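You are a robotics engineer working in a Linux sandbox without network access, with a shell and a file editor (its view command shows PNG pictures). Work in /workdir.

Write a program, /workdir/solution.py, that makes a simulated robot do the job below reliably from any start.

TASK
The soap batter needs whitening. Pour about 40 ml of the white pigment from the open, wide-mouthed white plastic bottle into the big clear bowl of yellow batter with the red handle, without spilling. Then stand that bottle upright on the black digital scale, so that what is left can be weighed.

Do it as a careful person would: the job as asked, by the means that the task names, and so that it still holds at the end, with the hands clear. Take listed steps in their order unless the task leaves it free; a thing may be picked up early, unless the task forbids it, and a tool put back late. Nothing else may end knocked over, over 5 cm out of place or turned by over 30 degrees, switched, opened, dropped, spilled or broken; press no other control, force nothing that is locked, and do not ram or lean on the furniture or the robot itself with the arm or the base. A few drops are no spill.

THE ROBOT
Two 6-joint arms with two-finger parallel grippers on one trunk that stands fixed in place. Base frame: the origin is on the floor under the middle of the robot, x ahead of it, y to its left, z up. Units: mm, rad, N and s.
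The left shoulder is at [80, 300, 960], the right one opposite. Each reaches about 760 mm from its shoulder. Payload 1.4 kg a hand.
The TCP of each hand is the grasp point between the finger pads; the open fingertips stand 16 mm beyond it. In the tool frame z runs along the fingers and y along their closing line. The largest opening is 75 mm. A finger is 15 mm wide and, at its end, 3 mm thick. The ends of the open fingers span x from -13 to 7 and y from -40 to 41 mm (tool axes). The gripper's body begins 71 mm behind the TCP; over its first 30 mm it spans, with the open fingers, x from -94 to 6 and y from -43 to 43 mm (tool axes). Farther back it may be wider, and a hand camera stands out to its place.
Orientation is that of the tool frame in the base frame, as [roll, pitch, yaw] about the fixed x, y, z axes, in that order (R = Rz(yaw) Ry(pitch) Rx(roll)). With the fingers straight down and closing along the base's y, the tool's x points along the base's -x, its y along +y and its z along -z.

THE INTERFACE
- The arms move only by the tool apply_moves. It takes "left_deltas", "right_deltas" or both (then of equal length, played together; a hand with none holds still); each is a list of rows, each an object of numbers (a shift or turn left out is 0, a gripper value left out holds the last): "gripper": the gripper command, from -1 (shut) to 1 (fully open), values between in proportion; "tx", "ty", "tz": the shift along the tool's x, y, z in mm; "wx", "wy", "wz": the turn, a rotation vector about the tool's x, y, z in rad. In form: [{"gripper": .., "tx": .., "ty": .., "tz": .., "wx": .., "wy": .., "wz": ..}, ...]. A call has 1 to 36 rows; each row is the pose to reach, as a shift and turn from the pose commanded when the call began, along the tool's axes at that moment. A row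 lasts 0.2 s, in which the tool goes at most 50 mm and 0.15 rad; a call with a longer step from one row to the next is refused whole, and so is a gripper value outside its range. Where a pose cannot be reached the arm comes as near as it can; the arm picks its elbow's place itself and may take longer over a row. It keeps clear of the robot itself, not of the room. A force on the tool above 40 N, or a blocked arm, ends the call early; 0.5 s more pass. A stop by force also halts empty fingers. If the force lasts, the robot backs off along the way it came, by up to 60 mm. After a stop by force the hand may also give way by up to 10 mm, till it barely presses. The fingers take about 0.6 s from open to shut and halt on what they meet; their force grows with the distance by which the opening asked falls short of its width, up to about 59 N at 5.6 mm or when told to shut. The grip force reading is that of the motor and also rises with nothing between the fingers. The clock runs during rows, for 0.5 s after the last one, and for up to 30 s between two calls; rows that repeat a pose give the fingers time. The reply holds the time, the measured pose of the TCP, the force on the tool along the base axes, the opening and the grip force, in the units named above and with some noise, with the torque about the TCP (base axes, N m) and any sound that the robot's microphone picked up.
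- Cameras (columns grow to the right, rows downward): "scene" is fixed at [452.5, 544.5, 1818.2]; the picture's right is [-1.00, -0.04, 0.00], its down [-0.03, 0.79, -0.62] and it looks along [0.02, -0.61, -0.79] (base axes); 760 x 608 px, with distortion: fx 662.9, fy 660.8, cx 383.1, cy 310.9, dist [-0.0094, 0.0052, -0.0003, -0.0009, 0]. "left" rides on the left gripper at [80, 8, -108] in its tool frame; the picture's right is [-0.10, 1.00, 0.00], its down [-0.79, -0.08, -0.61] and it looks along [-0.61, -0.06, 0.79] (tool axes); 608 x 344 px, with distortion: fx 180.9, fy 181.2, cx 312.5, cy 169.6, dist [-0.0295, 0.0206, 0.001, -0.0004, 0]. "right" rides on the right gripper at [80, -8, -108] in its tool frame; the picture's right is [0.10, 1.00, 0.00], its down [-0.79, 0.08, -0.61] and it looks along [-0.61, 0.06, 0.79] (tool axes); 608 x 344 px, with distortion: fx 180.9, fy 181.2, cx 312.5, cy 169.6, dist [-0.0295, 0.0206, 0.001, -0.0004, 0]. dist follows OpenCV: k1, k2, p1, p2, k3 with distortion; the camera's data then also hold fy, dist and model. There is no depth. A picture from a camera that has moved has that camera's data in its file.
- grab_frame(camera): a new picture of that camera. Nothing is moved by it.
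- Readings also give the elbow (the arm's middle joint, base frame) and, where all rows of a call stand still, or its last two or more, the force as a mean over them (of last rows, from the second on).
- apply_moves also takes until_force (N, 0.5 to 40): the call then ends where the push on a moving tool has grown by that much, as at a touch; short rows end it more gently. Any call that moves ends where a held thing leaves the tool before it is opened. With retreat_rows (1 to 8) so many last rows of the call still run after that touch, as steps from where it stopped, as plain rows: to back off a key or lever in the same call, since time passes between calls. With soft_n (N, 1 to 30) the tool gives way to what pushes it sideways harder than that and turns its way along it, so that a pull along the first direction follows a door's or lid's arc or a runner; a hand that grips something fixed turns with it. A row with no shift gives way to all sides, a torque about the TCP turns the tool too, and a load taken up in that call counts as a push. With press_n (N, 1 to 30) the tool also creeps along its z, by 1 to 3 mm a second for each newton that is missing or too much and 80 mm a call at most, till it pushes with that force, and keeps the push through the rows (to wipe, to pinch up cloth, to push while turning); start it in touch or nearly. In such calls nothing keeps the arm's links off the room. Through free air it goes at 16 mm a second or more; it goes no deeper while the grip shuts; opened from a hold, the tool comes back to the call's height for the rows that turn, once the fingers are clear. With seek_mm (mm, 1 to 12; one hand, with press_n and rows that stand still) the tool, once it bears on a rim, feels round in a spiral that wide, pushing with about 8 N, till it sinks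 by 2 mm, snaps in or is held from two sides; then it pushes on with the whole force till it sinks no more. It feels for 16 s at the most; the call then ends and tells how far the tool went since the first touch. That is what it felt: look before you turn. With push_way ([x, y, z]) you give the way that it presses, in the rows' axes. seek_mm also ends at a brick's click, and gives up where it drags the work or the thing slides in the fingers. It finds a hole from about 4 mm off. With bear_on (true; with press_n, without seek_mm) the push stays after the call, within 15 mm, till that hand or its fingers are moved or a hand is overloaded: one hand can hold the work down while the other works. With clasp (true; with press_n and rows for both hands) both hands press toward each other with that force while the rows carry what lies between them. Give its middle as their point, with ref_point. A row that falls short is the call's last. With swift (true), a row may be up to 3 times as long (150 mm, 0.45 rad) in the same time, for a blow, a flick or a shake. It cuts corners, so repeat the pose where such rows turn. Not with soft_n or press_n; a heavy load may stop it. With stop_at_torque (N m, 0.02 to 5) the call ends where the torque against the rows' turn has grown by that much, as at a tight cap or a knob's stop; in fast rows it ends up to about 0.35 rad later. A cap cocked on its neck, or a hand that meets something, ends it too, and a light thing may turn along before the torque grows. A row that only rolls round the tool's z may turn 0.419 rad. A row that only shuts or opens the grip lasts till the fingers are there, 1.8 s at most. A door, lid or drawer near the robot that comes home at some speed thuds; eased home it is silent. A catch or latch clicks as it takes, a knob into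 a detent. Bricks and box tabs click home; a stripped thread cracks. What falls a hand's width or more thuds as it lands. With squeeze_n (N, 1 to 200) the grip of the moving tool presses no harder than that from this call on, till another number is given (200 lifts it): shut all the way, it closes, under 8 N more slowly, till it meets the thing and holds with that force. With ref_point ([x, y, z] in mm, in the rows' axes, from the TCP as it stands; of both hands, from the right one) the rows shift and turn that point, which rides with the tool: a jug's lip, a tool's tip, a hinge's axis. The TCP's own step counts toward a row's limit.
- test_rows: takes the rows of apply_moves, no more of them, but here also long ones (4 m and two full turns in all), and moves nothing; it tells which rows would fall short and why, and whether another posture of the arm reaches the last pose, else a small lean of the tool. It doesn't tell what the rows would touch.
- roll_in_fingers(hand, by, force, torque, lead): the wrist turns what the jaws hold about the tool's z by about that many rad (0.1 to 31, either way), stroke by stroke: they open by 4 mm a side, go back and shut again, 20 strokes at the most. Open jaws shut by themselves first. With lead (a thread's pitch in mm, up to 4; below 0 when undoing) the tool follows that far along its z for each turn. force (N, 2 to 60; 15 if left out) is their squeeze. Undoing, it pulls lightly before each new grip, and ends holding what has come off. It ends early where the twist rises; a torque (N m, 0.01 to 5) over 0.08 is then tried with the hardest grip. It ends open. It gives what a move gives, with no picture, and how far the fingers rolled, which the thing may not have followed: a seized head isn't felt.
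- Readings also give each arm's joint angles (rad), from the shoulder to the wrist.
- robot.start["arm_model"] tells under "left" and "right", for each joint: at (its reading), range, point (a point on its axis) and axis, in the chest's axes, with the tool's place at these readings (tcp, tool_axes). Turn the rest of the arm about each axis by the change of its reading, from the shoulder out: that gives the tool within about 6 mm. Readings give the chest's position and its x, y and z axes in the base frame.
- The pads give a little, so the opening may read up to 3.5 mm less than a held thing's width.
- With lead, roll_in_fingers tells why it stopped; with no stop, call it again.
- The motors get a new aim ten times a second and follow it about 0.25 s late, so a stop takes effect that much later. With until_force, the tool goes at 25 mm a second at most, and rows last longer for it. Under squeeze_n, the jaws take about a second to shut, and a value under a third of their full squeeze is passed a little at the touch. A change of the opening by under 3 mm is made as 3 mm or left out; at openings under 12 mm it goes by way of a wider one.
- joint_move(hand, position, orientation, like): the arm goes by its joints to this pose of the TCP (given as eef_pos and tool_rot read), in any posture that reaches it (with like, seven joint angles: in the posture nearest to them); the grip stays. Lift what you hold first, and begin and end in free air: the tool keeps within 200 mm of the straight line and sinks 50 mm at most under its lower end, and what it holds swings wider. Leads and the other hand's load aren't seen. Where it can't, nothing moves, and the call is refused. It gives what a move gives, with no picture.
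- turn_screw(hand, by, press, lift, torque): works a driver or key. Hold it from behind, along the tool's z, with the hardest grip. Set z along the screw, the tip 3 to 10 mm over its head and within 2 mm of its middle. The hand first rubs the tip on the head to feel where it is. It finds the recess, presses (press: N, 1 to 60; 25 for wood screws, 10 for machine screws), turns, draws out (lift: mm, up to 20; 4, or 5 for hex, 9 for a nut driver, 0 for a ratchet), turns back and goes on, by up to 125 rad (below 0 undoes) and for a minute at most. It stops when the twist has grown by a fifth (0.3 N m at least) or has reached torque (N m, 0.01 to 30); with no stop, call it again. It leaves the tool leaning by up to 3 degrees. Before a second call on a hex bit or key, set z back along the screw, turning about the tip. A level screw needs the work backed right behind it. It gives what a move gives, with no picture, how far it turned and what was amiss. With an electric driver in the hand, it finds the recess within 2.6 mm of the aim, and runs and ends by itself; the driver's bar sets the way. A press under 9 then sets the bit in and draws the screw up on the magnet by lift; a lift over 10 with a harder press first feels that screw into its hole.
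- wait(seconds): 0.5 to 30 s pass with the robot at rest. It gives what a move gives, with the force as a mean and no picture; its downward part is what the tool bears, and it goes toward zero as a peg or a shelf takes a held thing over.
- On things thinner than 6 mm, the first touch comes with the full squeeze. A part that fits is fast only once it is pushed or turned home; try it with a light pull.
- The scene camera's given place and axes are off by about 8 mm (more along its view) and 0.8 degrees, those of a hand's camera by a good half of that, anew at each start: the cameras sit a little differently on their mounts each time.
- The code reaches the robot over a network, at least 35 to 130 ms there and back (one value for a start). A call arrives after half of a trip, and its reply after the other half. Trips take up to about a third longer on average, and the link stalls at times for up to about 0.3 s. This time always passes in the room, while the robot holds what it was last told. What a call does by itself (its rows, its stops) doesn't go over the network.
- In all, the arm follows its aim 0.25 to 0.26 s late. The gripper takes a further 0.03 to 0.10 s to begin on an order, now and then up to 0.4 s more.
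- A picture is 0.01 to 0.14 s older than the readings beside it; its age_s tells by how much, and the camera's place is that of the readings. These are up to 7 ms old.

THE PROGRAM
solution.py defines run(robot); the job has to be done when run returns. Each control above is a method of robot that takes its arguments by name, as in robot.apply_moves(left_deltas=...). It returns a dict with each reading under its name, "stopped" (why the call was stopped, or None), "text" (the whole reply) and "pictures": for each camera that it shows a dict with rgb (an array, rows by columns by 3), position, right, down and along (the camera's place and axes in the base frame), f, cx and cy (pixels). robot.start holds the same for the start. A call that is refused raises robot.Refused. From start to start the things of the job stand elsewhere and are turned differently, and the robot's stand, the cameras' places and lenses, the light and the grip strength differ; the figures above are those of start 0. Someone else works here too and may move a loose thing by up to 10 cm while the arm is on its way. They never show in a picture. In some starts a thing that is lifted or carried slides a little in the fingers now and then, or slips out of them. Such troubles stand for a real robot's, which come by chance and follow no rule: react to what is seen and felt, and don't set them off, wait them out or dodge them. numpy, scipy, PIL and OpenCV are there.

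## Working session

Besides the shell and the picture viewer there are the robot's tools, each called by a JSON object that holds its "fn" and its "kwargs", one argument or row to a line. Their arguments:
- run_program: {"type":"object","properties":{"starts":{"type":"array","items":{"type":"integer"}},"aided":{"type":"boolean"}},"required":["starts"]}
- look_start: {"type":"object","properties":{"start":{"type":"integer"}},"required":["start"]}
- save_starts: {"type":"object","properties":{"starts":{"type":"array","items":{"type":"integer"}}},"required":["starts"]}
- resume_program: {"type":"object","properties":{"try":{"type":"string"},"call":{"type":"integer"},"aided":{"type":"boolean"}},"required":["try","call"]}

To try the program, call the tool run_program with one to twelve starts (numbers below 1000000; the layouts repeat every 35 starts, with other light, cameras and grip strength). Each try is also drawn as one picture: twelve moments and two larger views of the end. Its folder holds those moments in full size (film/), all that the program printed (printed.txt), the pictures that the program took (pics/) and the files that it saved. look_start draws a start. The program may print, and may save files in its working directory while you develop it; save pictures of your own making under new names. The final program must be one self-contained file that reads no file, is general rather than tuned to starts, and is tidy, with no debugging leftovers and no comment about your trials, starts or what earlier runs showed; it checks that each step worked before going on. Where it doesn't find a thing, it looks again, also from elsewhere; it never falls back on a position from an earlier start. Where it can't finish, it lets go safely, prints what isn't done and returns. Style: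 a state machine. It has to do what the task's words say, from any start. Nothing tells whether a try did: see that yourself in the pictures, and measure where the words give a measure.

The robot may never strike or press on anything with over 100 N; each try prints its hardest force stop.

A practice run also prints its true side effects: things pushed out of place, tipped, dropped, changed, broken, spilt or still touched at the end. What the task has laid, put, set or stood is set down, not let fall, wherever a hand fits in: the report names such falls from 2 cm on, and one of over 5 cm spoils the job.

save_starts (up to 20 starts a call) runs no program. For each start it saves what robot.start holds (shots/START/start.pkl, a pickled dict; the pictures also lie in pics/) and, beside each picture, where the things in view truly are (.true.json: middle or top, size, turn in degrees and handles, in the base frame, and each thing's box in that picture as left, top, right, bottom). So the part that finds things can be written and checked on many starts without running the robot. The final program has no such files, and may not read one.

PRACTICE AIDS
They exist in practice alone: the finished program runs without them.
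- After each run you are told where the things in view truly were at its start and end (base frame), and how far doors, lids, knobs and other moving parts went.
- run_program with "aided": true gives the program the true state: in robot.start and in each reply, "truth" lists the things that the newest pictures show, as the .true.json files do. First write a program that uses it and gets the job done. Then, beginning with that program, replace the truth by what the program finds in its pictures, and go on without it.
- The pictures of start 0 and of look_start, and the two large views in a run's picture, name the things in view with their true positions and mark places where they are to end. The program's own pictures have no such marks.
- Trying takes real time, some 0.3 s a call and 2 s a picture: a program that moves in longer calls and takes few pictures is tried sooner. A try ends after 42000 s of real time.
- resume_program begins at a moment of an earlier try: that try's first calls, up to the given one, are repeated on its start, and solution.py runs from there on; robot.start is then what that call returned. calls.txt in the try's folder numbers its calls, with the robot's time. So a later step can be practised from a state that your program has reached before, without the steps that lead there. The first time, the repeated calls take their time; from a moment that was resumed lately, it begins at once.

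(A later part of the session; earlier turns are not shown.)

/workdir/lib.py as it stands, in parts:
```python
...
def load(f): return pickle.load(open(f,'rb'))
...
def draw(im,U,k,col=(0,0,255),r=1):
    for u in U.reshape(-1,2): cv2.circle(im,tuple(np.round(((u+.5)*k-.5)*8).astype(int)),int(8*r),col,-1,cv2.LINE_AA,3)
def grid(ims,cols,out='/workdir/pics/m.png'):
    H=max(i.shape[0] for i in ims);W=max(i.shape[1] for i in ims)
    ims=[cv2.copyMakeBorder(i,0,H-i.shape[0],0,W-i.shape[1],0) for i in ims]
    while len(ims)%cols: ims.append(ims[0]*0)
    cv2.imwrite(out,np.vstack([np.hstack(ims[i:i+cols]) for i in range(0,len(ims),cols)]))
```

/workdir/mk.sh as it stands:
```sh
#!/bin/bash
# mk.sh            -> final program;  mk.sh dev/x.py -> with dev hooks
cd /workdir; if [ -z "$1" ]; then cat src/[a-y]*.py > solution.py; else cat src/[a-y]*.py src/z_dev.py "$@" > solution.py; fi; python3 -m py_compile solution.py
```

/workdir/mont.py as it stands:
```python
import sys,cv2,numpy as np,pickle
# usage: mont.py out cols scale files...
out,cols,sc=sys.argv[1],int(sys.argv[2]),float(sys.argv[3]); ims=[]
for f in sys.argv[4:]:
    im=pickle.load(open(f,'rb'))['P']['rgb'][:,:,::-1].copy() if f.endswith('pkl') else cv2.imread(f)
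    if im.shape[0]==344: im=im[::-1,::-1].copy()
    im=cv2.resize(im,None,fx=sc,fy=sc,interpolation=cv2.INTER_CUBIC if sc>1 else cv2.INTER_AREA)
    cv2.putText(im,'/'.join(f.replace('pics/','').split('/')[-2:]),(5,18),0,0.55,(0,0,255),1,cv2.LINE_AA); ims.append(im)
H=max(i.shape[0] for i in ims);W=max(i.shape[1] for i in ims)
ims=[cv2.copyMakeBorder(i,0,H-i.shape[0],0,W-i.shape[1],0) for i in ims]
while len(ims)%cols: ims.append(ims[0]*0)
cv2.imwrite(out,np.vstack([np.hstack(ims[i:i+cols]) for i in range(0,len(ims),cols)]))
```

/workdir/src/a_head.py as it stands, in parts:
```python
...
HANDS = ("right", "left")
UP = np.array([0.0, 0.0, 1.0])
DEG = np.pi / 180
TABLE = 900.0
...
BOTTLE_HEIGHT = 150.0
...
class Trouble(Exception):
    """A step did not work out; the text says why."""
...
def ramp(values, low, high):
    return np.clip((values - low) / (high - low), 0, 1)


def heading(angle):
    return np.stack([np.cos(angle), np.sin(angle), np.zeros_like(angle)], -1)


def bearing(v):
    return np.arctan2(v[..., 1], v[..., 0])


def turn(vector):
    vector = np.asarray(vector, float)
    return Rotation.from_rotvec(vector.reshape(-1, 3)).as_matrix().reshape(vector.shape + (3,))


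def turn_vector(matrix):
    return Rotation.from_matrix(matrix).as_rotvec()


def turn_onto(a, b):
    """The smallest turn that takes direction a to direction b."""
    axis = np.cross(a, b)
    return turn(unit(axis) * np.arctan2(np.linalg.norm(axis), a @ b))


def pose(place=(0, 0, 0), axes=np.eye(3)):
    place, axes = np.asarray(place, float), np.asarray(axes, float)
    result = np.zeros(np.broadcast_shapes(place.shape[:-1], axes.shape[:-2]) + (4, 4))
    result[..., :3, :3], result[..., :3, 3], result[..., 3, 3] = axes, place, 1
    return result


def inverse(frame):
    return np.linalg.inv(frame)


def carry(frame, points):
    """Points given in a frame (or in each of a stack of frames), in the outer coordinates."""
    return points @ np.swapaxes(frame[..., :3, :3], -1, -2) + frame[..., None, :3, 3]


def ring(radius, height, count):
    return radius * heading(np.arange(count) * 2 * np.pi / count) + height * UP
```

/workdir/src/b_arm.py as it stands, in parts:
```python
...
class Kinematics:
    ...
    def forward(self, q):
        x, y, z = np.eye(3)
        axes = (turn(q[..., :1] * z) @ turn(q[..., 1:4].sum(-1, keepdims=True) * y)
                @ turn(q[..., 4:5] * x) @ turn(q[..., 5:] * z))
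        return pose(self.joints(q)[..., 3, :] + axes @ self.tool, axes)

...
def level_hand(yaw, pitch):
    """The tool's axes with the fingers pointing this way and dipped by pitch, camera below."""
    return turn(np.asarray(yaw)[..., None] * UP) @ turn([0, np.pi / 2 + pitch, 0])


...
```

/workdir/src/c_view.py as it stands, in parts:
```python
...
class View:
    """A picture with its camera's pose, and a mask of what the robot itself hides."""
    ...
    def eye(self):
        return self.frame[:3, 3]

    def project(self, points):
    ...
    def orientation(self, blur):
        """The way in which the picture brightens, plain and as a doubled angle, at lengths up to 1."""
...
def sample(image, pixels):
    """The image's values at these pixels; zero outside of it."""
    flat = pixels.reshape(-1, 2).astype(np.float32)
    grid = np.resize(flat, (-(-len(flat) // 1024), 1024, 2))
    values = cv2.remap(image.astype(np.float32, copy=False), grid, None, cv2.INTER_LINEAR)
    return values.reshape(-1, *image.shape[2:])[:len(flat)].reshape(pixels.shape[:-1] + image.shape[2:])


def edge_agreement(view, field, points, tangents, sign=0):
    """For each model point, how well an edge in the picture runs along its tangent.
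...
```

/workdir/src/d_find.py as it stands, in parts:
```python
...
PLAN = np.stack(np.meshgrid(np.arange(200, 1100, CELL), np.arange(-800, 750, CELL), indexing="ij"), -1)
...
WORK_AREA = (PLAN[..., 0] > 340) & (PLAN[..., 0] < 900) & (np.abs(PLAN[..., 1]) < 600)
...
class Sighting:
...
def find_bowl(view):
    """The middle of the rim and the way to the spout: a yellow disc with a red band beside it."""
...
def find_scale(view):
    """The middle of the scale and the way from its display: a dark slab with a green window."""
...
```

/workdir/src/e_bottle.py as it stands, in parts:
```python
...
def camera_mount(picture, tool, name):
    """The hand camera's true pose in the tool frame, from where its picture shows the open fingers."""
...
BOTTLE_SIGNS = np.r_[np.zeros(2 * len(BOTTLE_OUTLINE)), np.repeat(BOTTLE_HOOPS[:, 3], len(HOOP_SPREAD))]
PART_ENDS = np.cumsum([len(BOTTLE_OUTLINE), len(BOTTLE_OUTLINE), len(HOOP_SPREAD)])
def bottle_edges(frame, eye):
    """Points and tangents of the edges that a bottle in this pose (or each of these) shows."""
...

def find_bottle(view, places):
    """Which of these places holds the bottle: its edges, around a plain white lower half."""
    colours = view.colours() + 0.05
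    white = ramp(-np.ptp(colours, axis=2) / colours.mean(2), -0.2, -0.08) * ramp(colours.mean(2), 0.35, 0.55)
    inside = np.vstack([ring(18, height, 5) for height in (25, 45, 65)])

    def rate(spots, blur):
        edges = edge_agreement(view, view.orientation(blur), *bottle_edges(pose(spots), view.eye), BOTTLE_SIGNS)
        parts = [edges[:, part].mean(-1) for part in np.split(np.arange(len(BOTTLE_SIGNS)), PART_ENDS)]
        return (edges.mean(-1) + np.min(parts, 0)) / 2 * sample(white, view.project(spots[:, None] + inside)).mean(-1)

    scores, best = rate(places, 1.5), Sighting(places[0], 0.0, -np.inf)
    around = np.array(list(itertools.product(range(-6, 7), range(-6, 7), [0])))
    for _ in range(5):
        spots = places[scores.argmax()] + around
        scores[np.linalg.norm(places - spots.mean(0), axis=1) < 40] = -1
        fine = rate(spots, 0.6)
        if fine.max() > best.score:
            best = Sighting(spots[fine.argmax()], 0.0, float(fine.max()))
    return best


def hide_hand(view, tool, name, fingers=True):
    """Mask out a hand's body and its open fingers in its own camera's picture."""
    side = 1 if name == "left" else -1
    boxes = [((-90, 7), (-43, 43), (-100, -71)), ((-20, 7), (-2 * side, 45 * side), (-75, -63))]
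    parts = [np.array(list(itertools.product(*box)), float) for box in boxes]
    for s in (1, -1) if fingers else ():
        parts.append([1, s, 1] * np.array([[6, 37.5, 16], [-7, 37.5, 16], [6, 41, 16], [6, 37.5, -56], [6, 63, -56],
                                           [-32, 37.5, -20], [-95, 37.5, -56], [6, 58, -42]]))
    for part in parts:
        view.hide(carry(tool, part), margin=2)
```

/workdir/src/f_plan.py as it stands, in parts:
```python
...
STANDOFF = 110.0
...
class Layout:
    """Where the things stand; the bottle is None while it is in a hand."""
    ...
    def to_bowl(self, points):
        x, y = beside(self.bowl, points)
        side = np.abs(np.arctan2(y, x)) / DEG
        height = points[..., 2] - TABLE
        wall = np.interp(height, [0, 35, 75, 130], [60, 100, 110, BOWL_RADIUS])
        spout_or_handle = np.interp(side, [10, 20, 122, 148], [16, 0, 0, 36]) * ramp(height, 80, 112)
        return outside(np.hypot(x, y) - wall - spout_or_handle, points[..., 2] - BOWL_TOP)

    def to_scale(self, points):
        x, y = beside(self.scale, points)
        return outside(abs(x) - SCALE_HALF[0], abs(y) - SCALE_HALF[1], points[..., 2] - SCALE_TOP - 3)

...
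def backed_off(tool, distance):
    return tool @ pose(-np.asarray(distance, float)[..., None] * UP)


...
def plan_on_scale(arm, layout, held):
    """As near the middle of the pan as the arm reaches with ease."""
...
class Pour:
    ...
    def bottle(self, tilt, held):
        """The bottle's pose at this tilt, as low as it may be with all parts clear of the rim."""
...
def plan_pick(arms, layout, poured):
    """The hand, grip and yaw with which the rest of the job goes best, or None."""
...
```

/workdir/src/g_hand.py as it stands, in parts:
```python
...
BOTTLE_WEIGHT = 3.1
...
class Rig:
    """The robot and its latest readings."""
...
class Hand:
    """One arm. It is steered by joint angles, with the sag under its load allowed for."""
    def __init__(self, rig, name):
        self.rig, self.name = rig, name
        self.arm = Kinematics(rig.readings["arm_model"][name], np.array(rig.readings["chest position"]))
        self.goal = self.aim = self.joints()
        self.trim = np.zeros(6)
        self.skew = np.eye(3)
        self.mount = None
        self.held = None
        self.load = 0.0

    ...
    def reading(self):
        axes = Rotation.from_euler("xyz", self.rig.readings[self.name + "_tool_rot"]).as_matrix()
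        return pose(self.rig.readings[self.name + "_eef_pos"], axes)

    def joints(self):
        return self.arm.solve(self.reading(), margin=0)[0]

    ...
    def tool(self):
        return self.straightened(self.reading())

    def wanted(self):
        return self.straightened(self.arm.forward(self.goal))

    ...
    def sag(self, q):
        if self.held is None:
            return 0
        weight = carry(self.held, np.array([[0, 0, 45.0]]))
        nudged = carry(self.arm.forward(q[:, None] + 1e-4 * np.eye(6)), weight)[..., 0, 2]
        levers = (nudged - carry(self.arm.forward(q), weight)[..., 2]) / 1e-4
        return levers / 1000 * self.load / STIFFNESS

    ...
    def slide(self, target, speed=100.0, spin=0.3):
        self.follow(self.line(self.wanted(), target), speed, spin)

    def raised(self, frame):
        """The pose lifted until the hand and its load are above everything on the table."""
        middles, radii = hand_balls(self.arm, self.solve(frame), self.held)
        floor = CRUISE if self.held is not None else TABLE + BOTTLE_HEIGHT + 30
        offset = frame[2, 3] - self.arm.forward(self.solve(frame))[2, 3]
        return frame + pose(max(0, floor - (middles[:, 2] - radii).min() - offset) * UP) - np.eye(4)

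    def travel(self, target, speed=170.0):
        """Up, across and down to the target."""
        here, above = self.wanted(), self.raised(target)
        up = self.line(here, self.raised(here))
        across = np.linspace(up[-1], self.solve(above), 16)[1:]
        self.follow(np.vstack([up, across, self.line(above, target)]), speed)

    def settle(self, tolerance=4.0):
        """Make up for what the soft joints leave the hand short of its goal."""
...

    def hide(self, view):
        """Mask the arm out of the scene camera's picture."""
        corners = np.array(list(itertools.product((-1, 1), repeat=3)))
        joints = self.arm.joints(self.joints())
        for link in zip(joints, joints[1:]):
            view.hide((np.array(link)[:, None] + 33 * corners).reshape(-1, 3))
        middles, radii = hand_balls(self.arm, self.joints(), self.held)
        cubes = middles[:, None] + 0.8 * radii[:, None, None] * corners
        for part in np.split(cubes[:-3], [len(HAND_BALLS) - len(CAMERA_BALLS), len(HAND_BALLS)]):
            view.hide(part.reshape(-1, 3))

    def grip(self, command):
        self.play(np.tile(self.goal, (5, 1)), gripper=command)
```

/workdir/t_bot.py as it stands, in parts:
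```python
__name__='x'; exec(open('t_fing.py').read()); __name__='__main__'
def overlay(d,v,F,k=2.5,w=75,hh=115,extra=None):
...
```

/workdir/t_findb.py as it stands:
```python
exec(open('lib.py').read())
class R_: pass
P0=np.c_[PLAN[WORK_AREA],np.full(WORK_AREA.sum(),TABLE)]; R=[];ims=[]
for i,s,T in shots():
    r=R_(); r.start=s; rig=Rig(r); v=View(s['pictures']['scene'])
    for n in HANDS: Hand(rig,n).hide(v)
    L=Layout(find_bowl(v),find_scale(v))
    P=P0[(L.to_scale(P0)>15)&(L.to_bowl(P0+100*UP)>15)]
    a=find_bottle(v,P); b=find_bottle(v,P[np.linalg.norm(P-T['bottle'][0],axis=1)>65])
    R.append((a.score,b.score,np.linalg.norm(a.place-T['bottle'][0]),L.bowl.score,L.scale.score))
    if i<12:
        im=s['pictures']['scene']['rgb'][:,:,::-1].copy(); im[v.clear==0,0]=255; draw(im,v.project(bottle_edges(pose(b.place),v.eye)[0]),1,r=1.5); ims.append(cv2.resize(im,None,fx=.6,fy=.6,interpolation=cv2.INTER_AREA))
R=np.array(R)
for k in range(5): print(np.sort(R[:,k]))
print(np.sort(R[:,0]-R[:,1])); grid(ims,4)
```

```bash
cd /workdir; python3 - <<'E'
s=open('src/e_bottle.py').read()
a=s.index("def find_bottle"); b=s.index("def hide_hand")
s=s[:a]+'''def find_bottle(view, places):
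    """Which of these places holds the bottle: both its sides, foot and top, around a white lower half."""
    colours = view.colours() + 0.05
    white = ramp(-np.ptp(colours, axis=2) / colours.mean(2), -0.2, -0.08) * ramp(colours.mean(2), 0.35, 0.55)
    inside = np.vstack([ring(18, height, 5) for height in (25, 45, 65)])

    def agreement(spots, blur):
        edges = edge_agreement(view, view.orientation(blur), *bottle_edges(pose(spots), view.eye), BOTTLE_SIGNS)
        return edges * sample(white, view.project(spots[:, None] + inside)).mean(-1, keepdims=True)

    scores, candidates = agreement(places, 1.5).mean(-1), []
    around = np.array(list(itertools.product(range(-6, 7), range(-6, 7), [0])))
    for _ in range(6):
        spots = places[scores.argmax()] + around
        scores[np.linalg.norm(places - spots.mean(0), axis=1) < 40] = -1
        edges = agreement(spots, 0.6)
        best = edges.mean(-1).argmax()
        weakest = min(part.mean() for part in np.split(edges[best], PART_ENDS))
        candidates.append(Sighting(spots[best], 0.0, float(edges[best].mean() + weakest) / 2))
    return max(candidates, key=lambda sighting: sighting.score)


'''+s[b:]
open('src/e_bottle.py','w').write(s)
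E
python3 t_findb.py
```

```text
[0.22 0.36 0.37 0.4  0.42 0.45 0.46 0.47 0.5  0.5  0.5  0.51 0.51 0.53 0.53 0.53 0.54 0.54 0.54 0.54 0.54 0.55 0.56 0.57 0.57 0.57 0.58 0.59 0.59 0.6  0.6  0.61 0.62 0.62 0.64 0.65 0.66 0.66 0.67 0.68]
[0.14 0.14 0.14 0.15 0.15 0.16 0.16 0.16 0.16 0.16 0.16 0.17 0.17 0.17 0.17 0.18 0.18 0.19 0.19 0.19 0.19 0.19 0.19 0.2  0.2  0.21 0.21 0.22 0.22 0.22 0.22 0.22 0.23 0.23 0.23 0.27 0.27 0.27 0.28 0.3 ]
[ 4.12  5.    5.    5.1   5.66  6.08  7.    7.28  8.06  9.06  9.49 10.77 11.18 11.18 11.66 12.04 12.04 12.08 13.15 13.42 14.87 16.   17.09 17.46 18.44 19.72 20.4  21.19 21.95 22.14 22.2  22.8  24.6  25.24 27.2  29.83
 29.97 30.07 31.02 36.06]
[0.62 0.65 0.68 0.68 0.7  0.74 0.74 0.75 0.75 0.77 0.77 0.78 0.78 0.79 0.79 0.79 0.79 0.8  0.8  0.81 0.81 0.82 0.83 0.83 0.84 0.85 0.85 0.85 0.85 0.85 0.85 0.86 0.87 0.88 0.88 0.89 0.89 0.9  0.9  0.9 ]
[0.43 0.49 0.5  0.55 0.59 0.68 0.71 0.73 0.74 0.77 0.77 0.78 0.78 0.79 0.79 0.79 0.79 0.81 0.82 0.83 0.83 0.84 0.84 0.84 0.85 0.85 0.85 0.86 0.86 0.87 0.87 0.89 0.9  0.91 0.92 0.92 0.93 0.94 0.94 0.95]
[0.03 0.15 0.18 0.19 0.24 0.24 0.26 0.26 0.27 0.27 0.29 0.29 0.29 0.31 0.32 0.34 0.34 0.35 0.35 0.35 0.36 0.36 0.36 0.37 0.38 0.38 0.38 0.39 0.4  0.4  0.4  0.43 0.45 0.46 0.46 0.46 0.47 0.47 0.49 0.5 ]
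```

```bash
cd /workdir; python3 - <<'E'
s=open('src/e_bottle.py').read()
s=s.replace('''        edges = agreement(spots, 0.6)
        best = edges.mean(-1).argmax()
''','''        edges = np.vstack([agreement(spots + nearer * (view.eye - spots), 0.6) for nearer in (-0.025, 0, 0.025)])
        best = edges.mean(-1).argmax()
''').replace("Sighting(spots[best], 0.0, float(edges","Sighting(spots[best % len(spots)], 0.0, float(edges")
open('src/e_bottle.py','w').write(s)
E
python3 t_findb.py
```

```text
[0.28 0.4  0.4  0.41 0.44 0.46 0.47 0.49 0.5  0.5  0.5  0.51 0.53 0.54 0.54 0.54 0.54 0.55 0.57 0.57 0.57 0.57 0.58 0.58 0.59 0.59 0.6  0.6  0.6  0.61 0.62 0.64 0.64 0.65 0.66 0.66 0.66 0.67 0.67 0.68]
[0.14 0.14 0.15 0.15 0.15 0.16 0.16 0.17 0.17 0.18 0.18 0.18 0.19 0.19 0.19 0.19 0.2  0.2  0.2  0.2  0.2  0.21 0.21 0.22 0.22 0.22 0.22 0.22 0.22 0.23 0.23 0.23 0.24 0.25 0.27 0.29 0.29 0.29 0.29 0.31]
[ 3.61  4.12  5.    5.1   5.83  6.08  6.71  7.    8.06  9.49 10.2  10.44 10.77 12.   12.04 12.04 12.08 13.04 13.15 13.42 15.   16.   17.46 18.44 19.65 19.72 20.4  20.88 21.19 23.32 23.32 23.85 24.21 25.94 26.   28.43
 29.07 31.02 31.06 36.06]
[0.62 0.65 0.68 0.68 0.7  0.74 0.74 0.75 0.75 0.77 0.77 0.78 0.78 0.79 0.79 0.79 0.79 0.8  0.8  0.81 0.81 0.82 0.83 0.83 0.84 0.85 0.85 0.85 0.85 0.85 0.85 0.86 0.87 0.88 0.88 0.89 0.89 0.9  0.9  0.9 ]
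[0.43 0.49 0.5  0.55 0.59 0.68 0.71 0.73 0.74 0.77 0.77 0.78 0.78 0.79 0.79 0.79 0.79 0.81 0.82 0.83 0.83 0.84 0.84 0.84 0.85 0.85 0.85 0.86 0.86 0.87 0.87 0.89 0.9  0.91 0.92 0.92 0.93 0.94 0.94 0.95]
[0.07 0.16 0.17 0.18 0.23 0.24 0.25 0.25 0.26 0.28 0.29 0.29 0.33 0.33 0.34 0.34 0.34 0.35 0.36 0.36 0.37 0.37 0.38 0.38 0.38 0.38 0.39 0.4  0.4  0.4  0.41 0.41 0.44 0.44 0.46 0.46 0.47 0.48 0.48 0.48]
```

```bash
cd /workdir; python3 - <<'E'
s=open('src/g_hand.py').read()
s=s.replace('''        self.skew = np.eye(3)
''','''        self.offset, self.skew = np.zeros(3), np.eye(3)
''')
s=s.replace('''        return pose(self.rig.readings[self.name + "_eef_pos"], axes)''','''        return pose(self.offset + self.rig.readings[self.name + "_eef_pos"], axes)''')
s=s.replace('''    def wanted(self):''','''    def calibrate(self, seen, place):
        """Correct the readings by a bottle that stands upright at place and was seen in this pose."""
        skew, middle = turn_onto(seen[:3, 2], UP), BOTTLE_HEIGHT / 2 * UP
        tcp = self.reading()[:3, 3]
        shift = place + middle - tcp - skew @ (carry(seen, middle[None])[0] - tcp)
        self.skew, self.offset, self.arm.base = skew @ self.skew, self.offset + shift, self.arm.base + shift

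    def view(self):
        """A new picture from the hand's camera, with the hand masked out."""
        picture = self.rig.picture(self.name)
        if self.held is None and self.mount_quality < 1:
            self.mount = camera_mount(picture, pose(self.reading()[:3, 3] - self.offset, self.reading()[:3, :3]), self.name)[0]
        view = View(picture, self.tool() @ self.mount)
        hide_hand(view, self.tool(), self.name, self.held is None)
        return view

    def wanted(self):''')
s=s.replace("        self.mount = None\n","        self.mount = None\n        self.mount_quality = 0\n")
open('src/g_hand.py','w').write(s)
E
cat > src/h_job.py <<'E'
# --------------------------------------------------------------------------- the job

class Job:
    """The state machine: each state does one step, checks it, and returns the next state."""

    def __init__(self, robot):
        self.rig = Rig(robot)
        self.hands = {name: Hand(self.rig, name) for name in HANDS}
        self.hand = None
        self.layout = Layout()
        self.poured = False

    def scene(self):
        view = View(self.rig.picture("scene"))
        for hand in self.hands.values():
            hand.hide(view)
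        return view

    def survey(self):
        view = self.scene()
        layout = self.layout
        layout.bowl, layout.scale = find_bowl(view), find_scale(view)
        places = np.c_[PLAN[WORK_AREA], np.full(WORK_AREA.sum(), TABLE)]
        layout.bottle = find_bottle(view, places[np.minimum(layout.to_scale(places), layout.to_bowl(places + 100 * UP)) > 15])
        return self.aim

    def sight_bottle(self, spread, tries=4000):
        place = self.layout.bottle.place
        seen, score = fit_bottle(self.hand.view(), pose(place), spread, tries)
        if score < 0.3:
            raise Trouble("the bottle is not where it was seen")
        self.hand.calibrate(seen, place)

    def aim(self):
        name, self.grip, yaw = plan_pick({name: hand.arm for name, hand in self.hands.items()}, self.layout, self.poured)
        hand = self.hand = self.hands[name]
        place = self.layout.bottle.place
        self.grasp_pose = pose(place, turn(yaw * UP)) @ inverse(self.grip)
        hand.travel(pose(place + 200 * UP - 75 * heading(yaw), level_hand(yaw, 58 * DEG)))
        self.sight_bottle([30, 30, 15, 0.05, 0.05], 10000)
        return self.approach

    def approach(self):
        hand = self.hand
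        hand.travel(backed_off(self.grasp_pose, STANDOFF))
        self.sight_bottle([15, 12, 12, 0.05, 0.05])
        hand.mount_quality = 1
        hand.slide(backed_off(self.grasp_pose, 65))
        self.sight_bottle([6, 6, 6, 0.03, 0.03])
        for _ in range(4):
            hand.slide(backed_off(self.grasp_pose, 34))
            hand.settle(2.0)
            self.sight_bottle([5, 5, 5, 0.03, 0.03])
            gap = (inverse(self.grasp_pose) @ hand.tool())[:3, 3]
            if abs(gap[1]) < 1.5 and abs(gap[0]) < 4:
                break
        return self.grasp

    def grasp(self):
        hand = self.hand
        hand.slide(self.grasp_pose, 40)
        hand.settle(3.0)
        hand.view()
        hand.grip(-1)
        hand.held = inverse(hand.tool()) @ self.grasp_pose @ self.grip
        hand.held = self.grip
        self.feel()
        return self.lift

    def feel(self):
        hand = self.hand
        seen, score = fit_bottle(hand.view(), hand.tool() @ hand.held, [6, 1.5, 15, 0.02, 0.06])
        hand.held = inverse(hand.tool()) @ seen

    def lift(self):
        hand = self.hand
        hand.bear(BOTTLE_WEIGHT)
        hand.slide(hand.raised(hand.wanted()), 70)
        self.feel()
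        return self.place

    def place(self):
        hand = self.hand
        stand = plan_on_scale(hand.arm, self.layout, hand.held)
        down = pose(stand.place, turn(stand.yaw * UP)) @ inverse(hand.held)
        hand.travel(pose(30 * UP) @ down, 120)
        self.feel()
        for height in np.arange(20, -40, -7):
            before = hand.reading()[2, 3]
            hand.slide(pose(height * UP) @ down, 25)
        hand.bear(0)
        hand.grip(1)
        hand.held = None
        hand.view()
        hand.slide(backed_off(hand.wanted(), STANDOFF), 60)
        hand.view()
        hand.slide(hand.raised(hand.wanted()))
        return None


def run(robot):
    job = Job(robot)
    state = job.survey
    while state:
        state = state()
E
python3 - <<'E'
s=open('/workdir/src/g_hand.py').read()
s=s.replace('''    def hide(self''','''    def bear(self, load):
        """Take up this load, or hand it over, without a jerk."""
        rows = np.tile(self.goal, (6, 1))
        before, self.load = self.sag(rows), load
        self.play(rows + (before - self.sag(rows)) * np.linspace(1, 0, 6)[:, None])

    def hide(self''')
open('/workdir/src/g_hand.py','w').write(s)
E
cat > src/z_dev.py <<'E'


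# ---- dev hooks
import pickle,sys
np.set_printoptions(precision=1,suppress=True,linewidth=200)
TRUTH={}; COUNT=[0]; LOG=[]; JOB=[]; TXT=open('log.txt','w') if __name__!='x' else None
def say(*a): print(*a,file=TXT,flush=True)
def note(rig):
    for t in rig.readings.get('truth') or []: TRUTH[t['name']]=t
def caller():
    f=sys._getframe(); n=[]
    while f:
        if isinstance(f.f_locals.get('self'),Job) or f.f_code.co_name.startswith('x_'): n.append(f.f_code.co_name)
        f=f.f_back
    return '.'.join(n[::-1][-2:])
_init=Job.__init__
def init(self,robot): _init(self,robot); JOB.append(self); note(self.rig)
Job.__init__=init
_pic=Rig.picture; TAG=['']
def pic(rig,camera):
    P=_pic(rig,camera); note(rig); COUNT[0]+=1; h=JOB[0].hand
    d=dict(P=P,last={k:v for k,v in rig.readings.items() if k!='pictures'},truth=dict(TRUTH),camera=camera,layout={k:vars(v) for k,v in vars(JOB[0].layout).items() if v is not None})
    if h: d.update(skew=h.skew,held=h.held,mount=h.mount,offset=h.offset,tool=h.tool(),hand=h.name)
    pickle.dump(d,open(f'{COUNT[0]:02d}_{camera[0]}_{TAG[0] or caller()}.pkl','wb')); TAG[0]=''; return P
Rig.picture=pic
_play=Hand.play
def play(h,goals,**kw):
    a0=h.aim; q0=h.joints()
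    try: _play(h,goals,**kw)
    finally:
        g=h.arm.forward(goals[-1]); r=h.reading(); R=h.rig.readings
        LOG.append(dict(name=h.name,a0=a0,q0=q0,goals=goals,aim=h.aim,q=h.joints(),load=h.load,sag=h.sag(goals[-1:]),trim=h.trim,who=caller(),force=R[h.name+'_wrist_force'],t=R['time_s']))
        pickle.dump(LOG,open('moves.pk','wb'))
        say(caller(),len(goals),f"t={R['time_s']:.1f}",r[:3,3],'dp',r[:3,3]-g[:3,3],'dR',turn_vector(r[:3,:3]@g[:3,:3].T)/DEG,'dq',np.round(1000*(h.aim-h.joints())).astype(int),'F',np.array(R[h.name+'_wrist_force']),'op',h.opening,R['stopped'] or '')
Hand.play=play
_fit=fit_bottle
def fit_bottle(view,guess,spread,*a,**k):
    F,s=_fit(view,guess,spread,*a,**k); D=inverse(guess@pose(75*UP))@F@pose(75*UP); Y=turn(bearing(carry(inverse(guess),view.eye[None]))[0]*UP+np.pi*UP)
    say('   fit',COUNT[0],caller(),'%.2f'%s,D[:3,3]@Y,turn_vector(D[:3,:3])@Y/DEG); pickle.dump(dict(F=F,s=s,frame=view.frame,guess=guess),open(f'fit{COUNT[0]:02d}.pk','wb')); return F,s
fit_bottle.__wrapped__=_fit
def x_display(job):
    h=job.hand; sc=job.layout.scale; p=sc.place-86*heading(sc.yaw); yaw=bearing(p-h.arm.base)
    h.travel(pose(p+205*UP-0*heading(yaw),level_hand(yaw,75*DEG))); TAG[0]='display'; v=h.view()
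    g=np.stack(np.meshgrid(np.arange(70,-70,-.5),np.arange(50,-50,-.5)),-1)[...,::-1]
    pts=p+np.concatenate([g,0*g[...,:1]],-1)@turn(sc.yaw*UP).T
    cv2.imwrite('display.png',np.clip(sample(v.rgb,v.project(pts)),0,255).astype(np.uint8)[:,:,::-1])
E
cat > dev/x2.py <<'E'
def run(robot):
    job=Job(robot); state=job.survey
    while state: state=state()
    x_display(job); job.scene()
E
./mk.sh dev/x2.py
```

```text
(no output)
```

{"fn": "run_program", "kwargs": {
  "starts": [1,2,3,4],
  "aided": true
}}

```text
start 1: the program crashed; ended at 0 s after 0 calls; force stops 0; side effects: none; picture: runs/011_start1/film.png
truly, at the start (base frame, mm): titanium dioxide bottle middle [550.0, -10.0, 975.0], turned -90.0 degrees; batter bowl middle [535.0, -229.0, 965.0], turned 158.0 degrees; digital scale pan top [568.0, 130.0, 918.0], turned -90.0 degrees; digital scale tare button middle [464.0, 75.0, 919.0], slid to -0.0 (shut 0.0, open 2.0); digital scale middle [550.0, 130.0, 909.0], turned -90.0 degrees; nozzle cap middle [550.0, -500.0, 926.0], turned -90.0 degrees
truly, at the end (base frame, mm): titanium dioxide bottle middle [550.0, -10.0, 975.0], turned -90.0 degrees; batter bowl middle [535.0, -229.0, 965.0], turned 158.0 degrees; digital scale pan top [568.0, 130.0, 918.0], turned -90.0 degrees; digital scale tare button middle [464.0, 75.0, 919.0], slid to -0.0 (shut 0.0, open 2.0); digital scale middle [550.0, 130.0, 909.0], turned -90.0 degrees; nozzle cap middle [550.0, -500.0, 926.0], turned -90.0 degrees
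truly, parts that move: digital scale tare button slides from 0 (shut) to 2 (open) mm: -0 at the start, -0 to -0 on the way, -0 at the end
Traceback (most recent call last):
  File "solution.py", line 983, in run
    job=Job(robot); state=job.survey
  File "solution.py", line 952, in init
    def init(self,robot): _init(self,robot); JOB.append(self); note(self.rig)
                          ~~~~~^^^^^^^^^^^^
  File "solution.py", line 838, in __init__
    self.hands = {name: Hand(self.rig, name) for name in HANDS}
                        ~~~~^^^^^^^^^^^^^^^^
  File "solution.py", line 690, in __init__
    self.goal = self.aim = self.joints()
                           ~~~~~~~~~~~^^
  File "solution.py", line 707, in joints
    return self.arm.solve(self.reading(), margin=0)[0]
                          ~~~~~~~~~~~~^^
  File "solution.py", line 704, in reading
    return pose(self.offset + self.rig.readings[self.name + "_eef_pos"], axes)
                ^^^^^^^^^^^
AttributeError: 'Hand' object has no attribute 'offset'

start 2: the program crashed; ended at 0 s after 0 calls; force stops 0; side effects: none; picture: runs/011_start2/film.png
truly, at the start (base frame, mm): titanium dioxide bottle middle [470.0, 35.0, 975.0], turned 59.0 degrees; batter bowl middle [581.0, -203.0, 965.0], turned -70.0 degrees; digital scale pan top [568.0, 180.0, 918.0], turned -90.0 degrees; digital scale tare button middle [464.0, 125.0, 919.0], slid to -0.0 (shut 0.0, open 2.0); digital scale middle [550.0, 180.0, 909.0], turned -90.0 degrees; nozzle cap middle [550.0, -450.0, 926.0], turned -90.0 degrees
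truly, at the end (base frame, mm): titanium dioxide bottle middle [470.0, 35.0, 975.0], turned 59.0 degrees; batter bowl middle [581.0, -203.0, 965.0], turned -70.0 degrees; digital scale pan top [568.0, 180.0, 918.0], turned -90.0 degrees; digital scale tare button middle [464.0, 125.0, 919.0], slid to -0.0 (shut 0.0, open 2.0); digital scale middle [550.0, 180.0, 909.0], turned -90.0 degrees; nozzle cap middle [550.0, -450.0, 926.0], turned -90.0 degrees
truly, parts that move: digital scale tare button slides from 0 (shut) to 2 (open) mm: -0 at the start, -0 to -0 on the way, -0 at the end
Traceback (most recent call last):
  File "solution.py", line 983, in run
    job=Job(robot); state=job.survey
  File "solution.py", line 952, in init
    def init(self,robot): _init(self,robot); JOB.append(self); note(self.rig)
                          ~~~~~^^^^^^^^^^^^
  File "solution.py", line 838, in __init__
    self.hands = {name: Hand(self.rig, name) for name in HANDS}
                        ~~~~^^^^^^^^^^^^^^^^
  File "solution.py", line 690, in __init__
    self.goal = self.aim = self.joints()
                           ~~~~~~~~~~~^^
  File "solution.py", line 707, in joints
    return self.arm.solve(self.reading(), margin=0)[0]
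                          ~~~~~~~~~~~~^^
  File "solution.py", line 704, in reading
    return pose(self.offset + self.rig.readings[self.name + "_eef_pos"], axes)
                ^^^^^^^^^^^
AttributeError: 'Hand' object has no attribute 'offset'

start 3: the program crashed; ended at 0 s after 0 calls; force stops 0; side effects: none; picture: runs/011_start3/film.png
truly, at the start (base frame, mm): titanium dioxide bottle middle [689.0, -103.0, 975.0], turned 86.0 degrees; batter bowl middle [715.0, -299.0, 965.0], turned 92.0 degrees; digital scale pan top [618.0, 80.0, 918.0], turned -90.0 degrees; digital scale tare button middle [514.0, 25.0, 919.0], slid to -0.0 (shut 0.0, open 2.0); digital scale middle [600.0, 80.0, 909.0], turned -90.0 degrees; nozzle cap middle [600.0, -550.0, 926.0], turned -90.0 degrees
truly, at the end (base frame, mm): titanium dioxide bottle middle [689.0, -103.0, 975.0], turned 86.0 degrees; batter bowl middle [715.0, -299.0, 965.0], turned 92.0 degrees; digital scale pan top [618.0, 80.0, 918.0], turned -90.0 degrees; digital scale tare button middle [514.0, 25.0, 919.0], slid to -0.0 (shut 0.0, open 2.0); digital scale middle [600.0, 80.0, 909.0], turned -90.0 degrees; nozzle cap middle [600.0, -550.0, 926.0], turned -90.0 degrees
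truly, parts that move: digital scale tare button slides from 0 (shut) to 2 (open) mm: -0 at the start, -0 to -0 on the way, -0 at the end
Traceback (most recent call last):
  File "solution.py", line 983, in run
    job=Job(robot); state=job.survey
  File "solution.py", line 952, in init
    def init(self,robot): _init(self,robot); JOB.append(self); note(self.rig)
                          ~~~~~^^^^^^^^^^^^
  File "solution.py", line 838, in __init__
    self.hands = {name: Hand(self.rig, name) for name in HANDS}
                        ~~~~^^^^^^^^^^^^^^^^
  File "solution.py", line 690, in __init__
    self.goal = self.aim = self.joints()
                           ~~~~~~~~~~~^^
  File "solution.py", line 707, in joints
    return self.arm.solve(self.reading(), margin=0)[0]
                          ~~~~~~~~~~~~^^
  File "solution.py", line 704, in reading
    return pose(self.offset + self.rig.readings[self.name + "_eef_pos"], axes)
                ^^^^^^^^^^^
AttributeError: 'Hand' object has no attribute 'offset'

start 4: the program crashed; ended at 0 s after 0 calls; force stops 0; side effects: none; picture: runs/011_start4/film.png
truly, at the start (base frame, mm): titanium dioxide bottle middle [550.0, -60.0, 975.0], turned -90.0 degrees; batter bowl middle [602.0, -313.0, 965.0], turned 108.0 degrees; digital scale pan top [568.0, 80.0, 918.0], turned -90.0 degrees; digital scale tare button middle [464.0, 25.0, 919.0], slid to -0.0 (shut 0.0, open 2.0); nozzle cap middle [550.0, -550.0, 926.0], turned -90.0 degrees; digital scale middle [550.0, 80.0, 909.0], turned -90.0 degrees
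truly, at the end (base frame, mm): titanium dioxide bottle middle [550.0, -60.0, 975.0], turned -90.0 degrees; batter bowl middle [602.0, -313.0, 965.0], turned 108.0 degrees; digital scale pan top [568.0, 80.0, 918.0], turned -90.0 degrees; digital scale tare button middle [464.0, 25.0, 919.0], slid to -0.0 (shut 0.0, open 2.0); nozzle cap middle [550.0, -550.0, 926.0], turned -90.0 degrees; digital scale middle [550.0, 80.0, 909.0], turned -90.0 degrees
truly, parts that move: digital scale tare button slides from 0 (shut) to 2 (open) mm: -0 at the start, -0 to -0 on the way, -0 at the end
Traceback (most recent call last):
  File "solution.py", line 983, in run
    job=Job(robot); state=job.survey
  File "solution.py", line 952, in init
    def init(self,robot): _init(self,robot); JOB.append(self); note(self.rig)
                          ~~~~~^^^^^^^^^^^^
  File "solution.py", line 838, in __init__
    self.hands = {name: Hand(self.rig, name) for name in HANDS}
                        ~~~~^^^^^^^^^^^^^^^^
  File "solution.py", line 690, in __init__
    self.goal = self.aim = self.joints()
                           ~~~~~~~~~~~^^
  File "solution.py", line 707, in joints
    return self.arm.solve(self.reading(), margin=0)[0]
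                          ~~~~~~~~~~~~^^
  File "solution.py", line 704, in reading
    return pose(self.offset + self.rig.readings[self.name + "_eef_pos"], axes)
                ^^^^^^^^^^^
AttributeError: 'Hand' object has no attribute 'offset'
```

```bash
cd /workdir; python3 - <<'E'
s=open('src/g_hand.py').read()
s=s.replace('''        self.goal = self.aim = self.joints()
        self.trim = np.zeros(6)
        self.offset, self.skew = np.zeros(3), np.eye(3)
''','''        self.offset, self.skew = np.zeros(3), np.eye(3)
        self.goal = self.aim = self.joints()
        self.trim = np.zeros(6)
''')
open('src/g_hand.py','w').write(s)
E
./mk.sh dev/x2.py; rm -rf runs/011_*
```

```text
(no output)
```

{"fn": "run_program", "kwargs": {
  "starts": [1],
  "aided": true
}}

```text
start 1: the program ran to its end; ended at 61 s after 42 calls; force stops 0; side effects: none; picture: runs/012_start1/film.png
truly, at the start (base frame, mm): titanium dioxide bottle middle [550.0, -10.0, 975.0], turned -90.0 degrees; batter bowl middle [535.0, -229.0, 965.0], turned 158.0 degrees; digital scale pan top [568.0, 130.0, 918.0], turned -90.0 degrees; digital scale tare button middle [464.0, 75.0, 919.0], slid to -0.0 (shut 0.0, open 2.0); digital scale middle [550.0, 130.0, 909.0], turned -90.0 degrees; nozzle cap middle [550.0, -500.0, 926.0], turned -90.0 degrees
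truly, at the end (base frame, mm): titanium dioxide bottle middle [567.0, 120.0, 993.0], turned -59.0 degrees; batter bowl middle [535.0, -229.0, 965.0], turned 158.0 degrees; digital scale pan top [568.0, 130.0, 918.0], turned -90.0 degrees; digital scale tare button middle [464.0, 75.0, 919.0], slid to -0.0 (shut 0.0, open 2.0); digital scale middle [550.0, 130.0, 909.0], turned -90.0 degrees
truly, parts that move: digital scale tare button slides from 0 (shut) to 2 (open) mm: -0 at the start, -0 to -0 on the way, -0 at the end
```

```bash
cd /workdir; cat runs/012_start1/log.txt; cd runs/012_start1; python3 ../../mont.py ../../pics/m.png 4 0.75 *_r_*.pkl *_l_*.pkl display.png 2>&1 | tail -1; ls
```

```text
aim 24 t=9.2 [ 463.9  -40.1 1108. ] dp [ 1.  -2.2 -1.5] dR [ 0.   0.1 -0.1] dq [  6  24 -51  28   3   4] F [6.5 4.4 2.6] op 75.0 
   fit 2 aim.sight_bottle 0.76 [1.8 5.2 1.6] [-1.7  0.1  0. ]
approach 12 t=12.9 [ 457.4  -27.1 1031.3] dp [ 0.7  0.7 -1.2] dR [ 0.2  0.5 -0.1] dq [  3  -6  10 -12   6  -8] F [2.3 2.2 1.4] op 75.0 
   fit 3 approach.sight_bottle 0.77 [-0.1 -0.1 -2. ] [0.9 1.1 0. ]
approach 5 t=15.0 [ 493.3  -25.5 1012.7] dp [-3.9 -1.  -0.8] dR [-0.3  0.1 -0.1] dq [ -5  11 -15   0  -7  -1] F [-3.4 -3.2 -1.3] op 75.0 
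   fit 4 approach.sight_bottle 0.80 [-1.3 -0.5 -1.1] [-0.2  0.1 -0. ]
approach 3 t=16.5 [520.9 -22.6 999.3] dp [-4.4 -0.3 -1.1] dR [-0.1  0.  -0.2] dq [ -7  11 -18   3  -9  -5] F [-5.1 -3.5 -1.5] op 75.0 
approach 2 t=17.7 [ 524.9  -22.8 1001. ] dp [-0.4 -0.5  0.6] dR [ 0.1 -0.2 -0.3] dq [ -6  11 -18   5 -12  -7] F [-5.3 -3.1 -0.4] op 75.0 
   fit 5 approach.sight_bottle 0.71 [ 0.8  1.4 -0.1] [ 0.4 -0.7 -0. ]
approach 1 t=18.8 [ 527.1  -21.  1005.2] dp [1.8 1.3 4.8] dR [ 0.4 -0.5  0.1] dq [-5  9 -4  4 -5 -3] F [2.2 3.1 1.5] op 75.0 
approach 2 t=19.8 [ 526.2  -21.5 1002.6] dp [0.9 0.8 2.2] dR [ 0.3 -0.3  0.1] dq [-4 10 -3  7 -3 -2] F [1.4 1.4 1.1] op 75.0 
approach 2 t=20.8 [ 525.9  -21.9 1001.2] dp [0.6 0.4 0.8] dR [ 0.  -0.1  0.2] dq [-4  9 -2  9 -1  1] F [ 1.5 -0.1  0.7] op 75.0 
   fit 6 approach.sight_bottle 0.72 [-0.5  0.5 -0.1] [ 0.2 -0.4  0. ]
grasp 9 t=23.6 [552.2 -22.2 982. ] dp [-3.7 -2.3 -4. ] dR [-0.7  0.7 -0.2] dq [ -7  15 -16  -5 -10  -3] F [-4.1 -2.9 -0.6] op 75.0 
grasp 2 t=24.5 [555.3 -20.9 983.6] dp [-0.6 -1.  -2.4] dR [-0.1  0.5  0.2] dq [ -3  14 -17  -7  -1  -2] F [-3.4 -3.5  0. ] op 75.0 
grasp 5 t=26.4 [555.9 -19.5 984.5] dp [-0.   0.4 -1.5] dR [-0.2  0.4  0.4] dq [ -5  11  -9 -10   0   0] F [-1.2 -0.4  1.4] op 63.7 
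   fit 8 grasp.feel 0.49 [ 7.1 -0.1 -4.4] [-0.2 -2.2  0. ]
lift 6 t=28.6 [556.4 -19.9 985.5] dp [ 0.5 -0.  -0.5] dR [-0.   0.4  0.3] dq [ -3 -10 -24 -67  12  -1] F [-7.7 -6.4 -5.2] op 63.7 
lift 17 t=32.6 [ 559.   -19.9 1156.9] dp [ 3.1 -0.   0.5] dR [ 0.4 -0.4  0. ] dq [ -2 -10 -30 -44   8  -2] F [-5.2 -3.4 -8. ] op 62.5 
   fit 9 lift.feel 0.59 [ -7.8  -1.3 -24.9] [-1.7  1.1 -0. ]
place 19 t=37.4 [ 570.1  112.6 1067.3] dp [ 2.  -2.7  3.8] dR [ 0.3 -0.1 -0.5] dq [ -2 -16  -9 -74 -12  -7] F [ 0.1  0.1 -1.4] op 62.1 
   fit 10 place.feel 0.58 [-1.   1.3 -0.3] [ 1.1 -0.7  0. ]
place 5 t=39.4 [ 572.4  114.2 1043.7] dp [ 4.3 -1.1 -9.8] dR [-0.4  0.8 -0.4] dq [ -1 -40  -5 -74  -9  -5] F [8.5 7.1 0.3] op 62.1 
place 3 t=40.5 [ 573.5  115.3 1041.4] dp [ 5.4 -0.  -5.1] dR [ 0.2  0.  -0.4] dq [ -1 -32 -15 -54 -10  -5] F [10.3  9.   1.9] op 62.1 
place 3 t=41.7 [ 575.3  115.6 1040.9] dp [7.2 0.3 1.4] dR [ 0.8 -0.7 -0.5] dq [  0 -32  -2 -51 -11  -5] F [14.2 10.2  3.1] op 62.1 
place 3 t=42.9 [ 575.5  117.2 1040.4] dp [7.4 1.9 7.9] dR [ 1.3 -1.6 -0.4] dq [ -2 -26   0 -42 -12  -3] F [7.1 6.2 2. ] op 62.1 
place 3 t=44.1 [ 575.9  117.4 1040.3] dp [ 7.8  2.1 14.8] dR [ 1.9 -2.3 -0.3] dq [ -1 -17  -2 -33  -9  -2] F [7.2 6.6 1.9] op 62.1 
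place 3 t=45.2 [ 576.7  118.  1040.2] dp [ 8.6  2.7 21.7] dR [ 2.4 -3.1 -0.3] dq [ -1 -10   0 -25 -10  -1] F [8.3 7.2 2.7] op 62.1 
place 3 t=46.4 [ 579.   119.3 1039.7] dp [10.9  4.  28.2] dR [ 3.  -4.  -0.2] dq [ -1 -12  13 -18  -9   2] F [5.9 3.9 2.3] op 62.0 
place 3 t=47.6 [ 579.4  119.6 1039.6] dp [11.3  4.3 35.1] dR [ 3.5 -4.7 -0.3] dq [ -1  -2  10  -8 -11   3] F [4.6 3.1 2.6] op 62.0 
place 3 t=48.8 [ 579.1  120.9 1039.3] dp [11.   5.6 41.8] dR [ 4.1 -5.5 -0.1] dq [ -3   7   8   1 -11   4] F [-0.9 -0.2  2. ] op 62.0 
place 6 t=50.7 [ 579.5  120.3 1038.3] dp [11.4  5.  40.8] dR [ 4.1 -5.7  0.1] dq [-1 35 13 72 -6  7] F [5.2 3.8 5.1] op 62.0 
place 5 t=52.5 [ 573.4  115.4 1010.6] dp [ 5.3  0.1 13.1] dR [ 1.  -1.8  0.1] dq [-1 17  5 10 -6  6] F [-0.5  0.2  1.8] op 75.0 
place 14 t=55.9 [ 497.9   51.9 1039.2] dp [ 4.6  1.1 -6.8] dR [-0.6  0.3 -0. ] dq [ -3 -10   1  -3  -8   3] F [4.  3.6 2. ] op 75.0 
place 7 t=58.0 [ 496.2   50.3 1121.9] dp [ 2.9 -0.5  1.1] dR [ 0.1 -0.4  0.1] dq [-2 10 -8  4 -5  3] F [-6.2 -5.6 -4.6] op 75.0 
x_display 9 t=60.4 [ 380.5   22.6 1154.2] dp [ 4.5  1.1 -0.8] dR [0.5 0.3 0. ] dq [  4 -22  48 -24   5  -1] F [ 0.1 -1.2 -0.5] op 75.0 
FileNotFoundError: [Errno 2] No such file or directory: '*_l_*.pkl'
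01_s_survey.scene.pkl
02_r_aim.sight_bottle.pkl
03_r_approach.sight_bottle.pkl
04_r_approach.sight_bottle.pkl
05_r_approach.sight_bottle.pkl
06_r_approach.sight_bottle.pkl
07_r_grasp.pkl
08_r_grasp.feel.pkl
09_r_lift.feel.pkl
10_r_place.feel.pkl
11_r_place.pkl
12_r_place.pkl
13_r_display.pkl
14_s_scene.pkl
calls.txt
display.png
film
film.png
fit02.pk
fit03.pk
fit04.pk
fit05.pk
fit06.pk
fit08.pk
fit09.pk
fit10.pk
log.txt
moves.pk
pics
printed.txt
solution.py
```

```bash
cd /workdir; cat > fits.py <<'E'
exec(open('lib.py').read())
import os
def vw(f):
    d=load(f); n=os.path.basename(f)[:2]; p=os.path.dirname(f)+f'/fit{n}.pk'; r=load(p) if os.path.exists(p) else None
    v=View(d['P'],r['frame'] if r else (d['tool']@d['mount'] if d['camera']!='scene' else None))
    return d,v,r
def crop(v,pts=(),k=1.5,box=(200,420,0,344),stretch=True):
    x0,x1,y0,y1=box; im=v.rgb[y0:y1,x0:x1,::-1]
    if stretch: lo,hi=np.percentile(im,[20,99]); im=(im-lo*.7)*255./(hi-lo*.7)
    im=cv2.resize(np.clip(im,0,255).astype(np.uint8),None,fx=k,fy=k,interpolation=cv2.INTER_CUBIC)
    for P,c in zip(pts,[(0,0,255),(255,0,0),(0,200,0)]): draw(im,v.project(P)-[x0,y0],k,c,r=0.9)
    return im[::-1,::-1].copy()
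def label(im,t): cv2.putText(im,t,(3,14),0,0.45,(0,255,255),1,cv2.LINE_AA); return im
if __name__=='__main__':
    ims=[]
    for f in sys.argv[3:]:
        d,v,r=vw(f); ims.append(label(crop(v,[bottle_edges(r['F'],v.eye)[0]] if r else [],float(sys.argv[2])),f[5:-4].replace('start','')+(' %.2f'%r['s'] if r else '')))
    grid(ims,int(sys.argv[1]))
E
python3 fits.py 5 1.6 runs/012_start1/{02,03,04,06,07,08,09,10,11,12}_*.pkl
```

```text
(no output)
```

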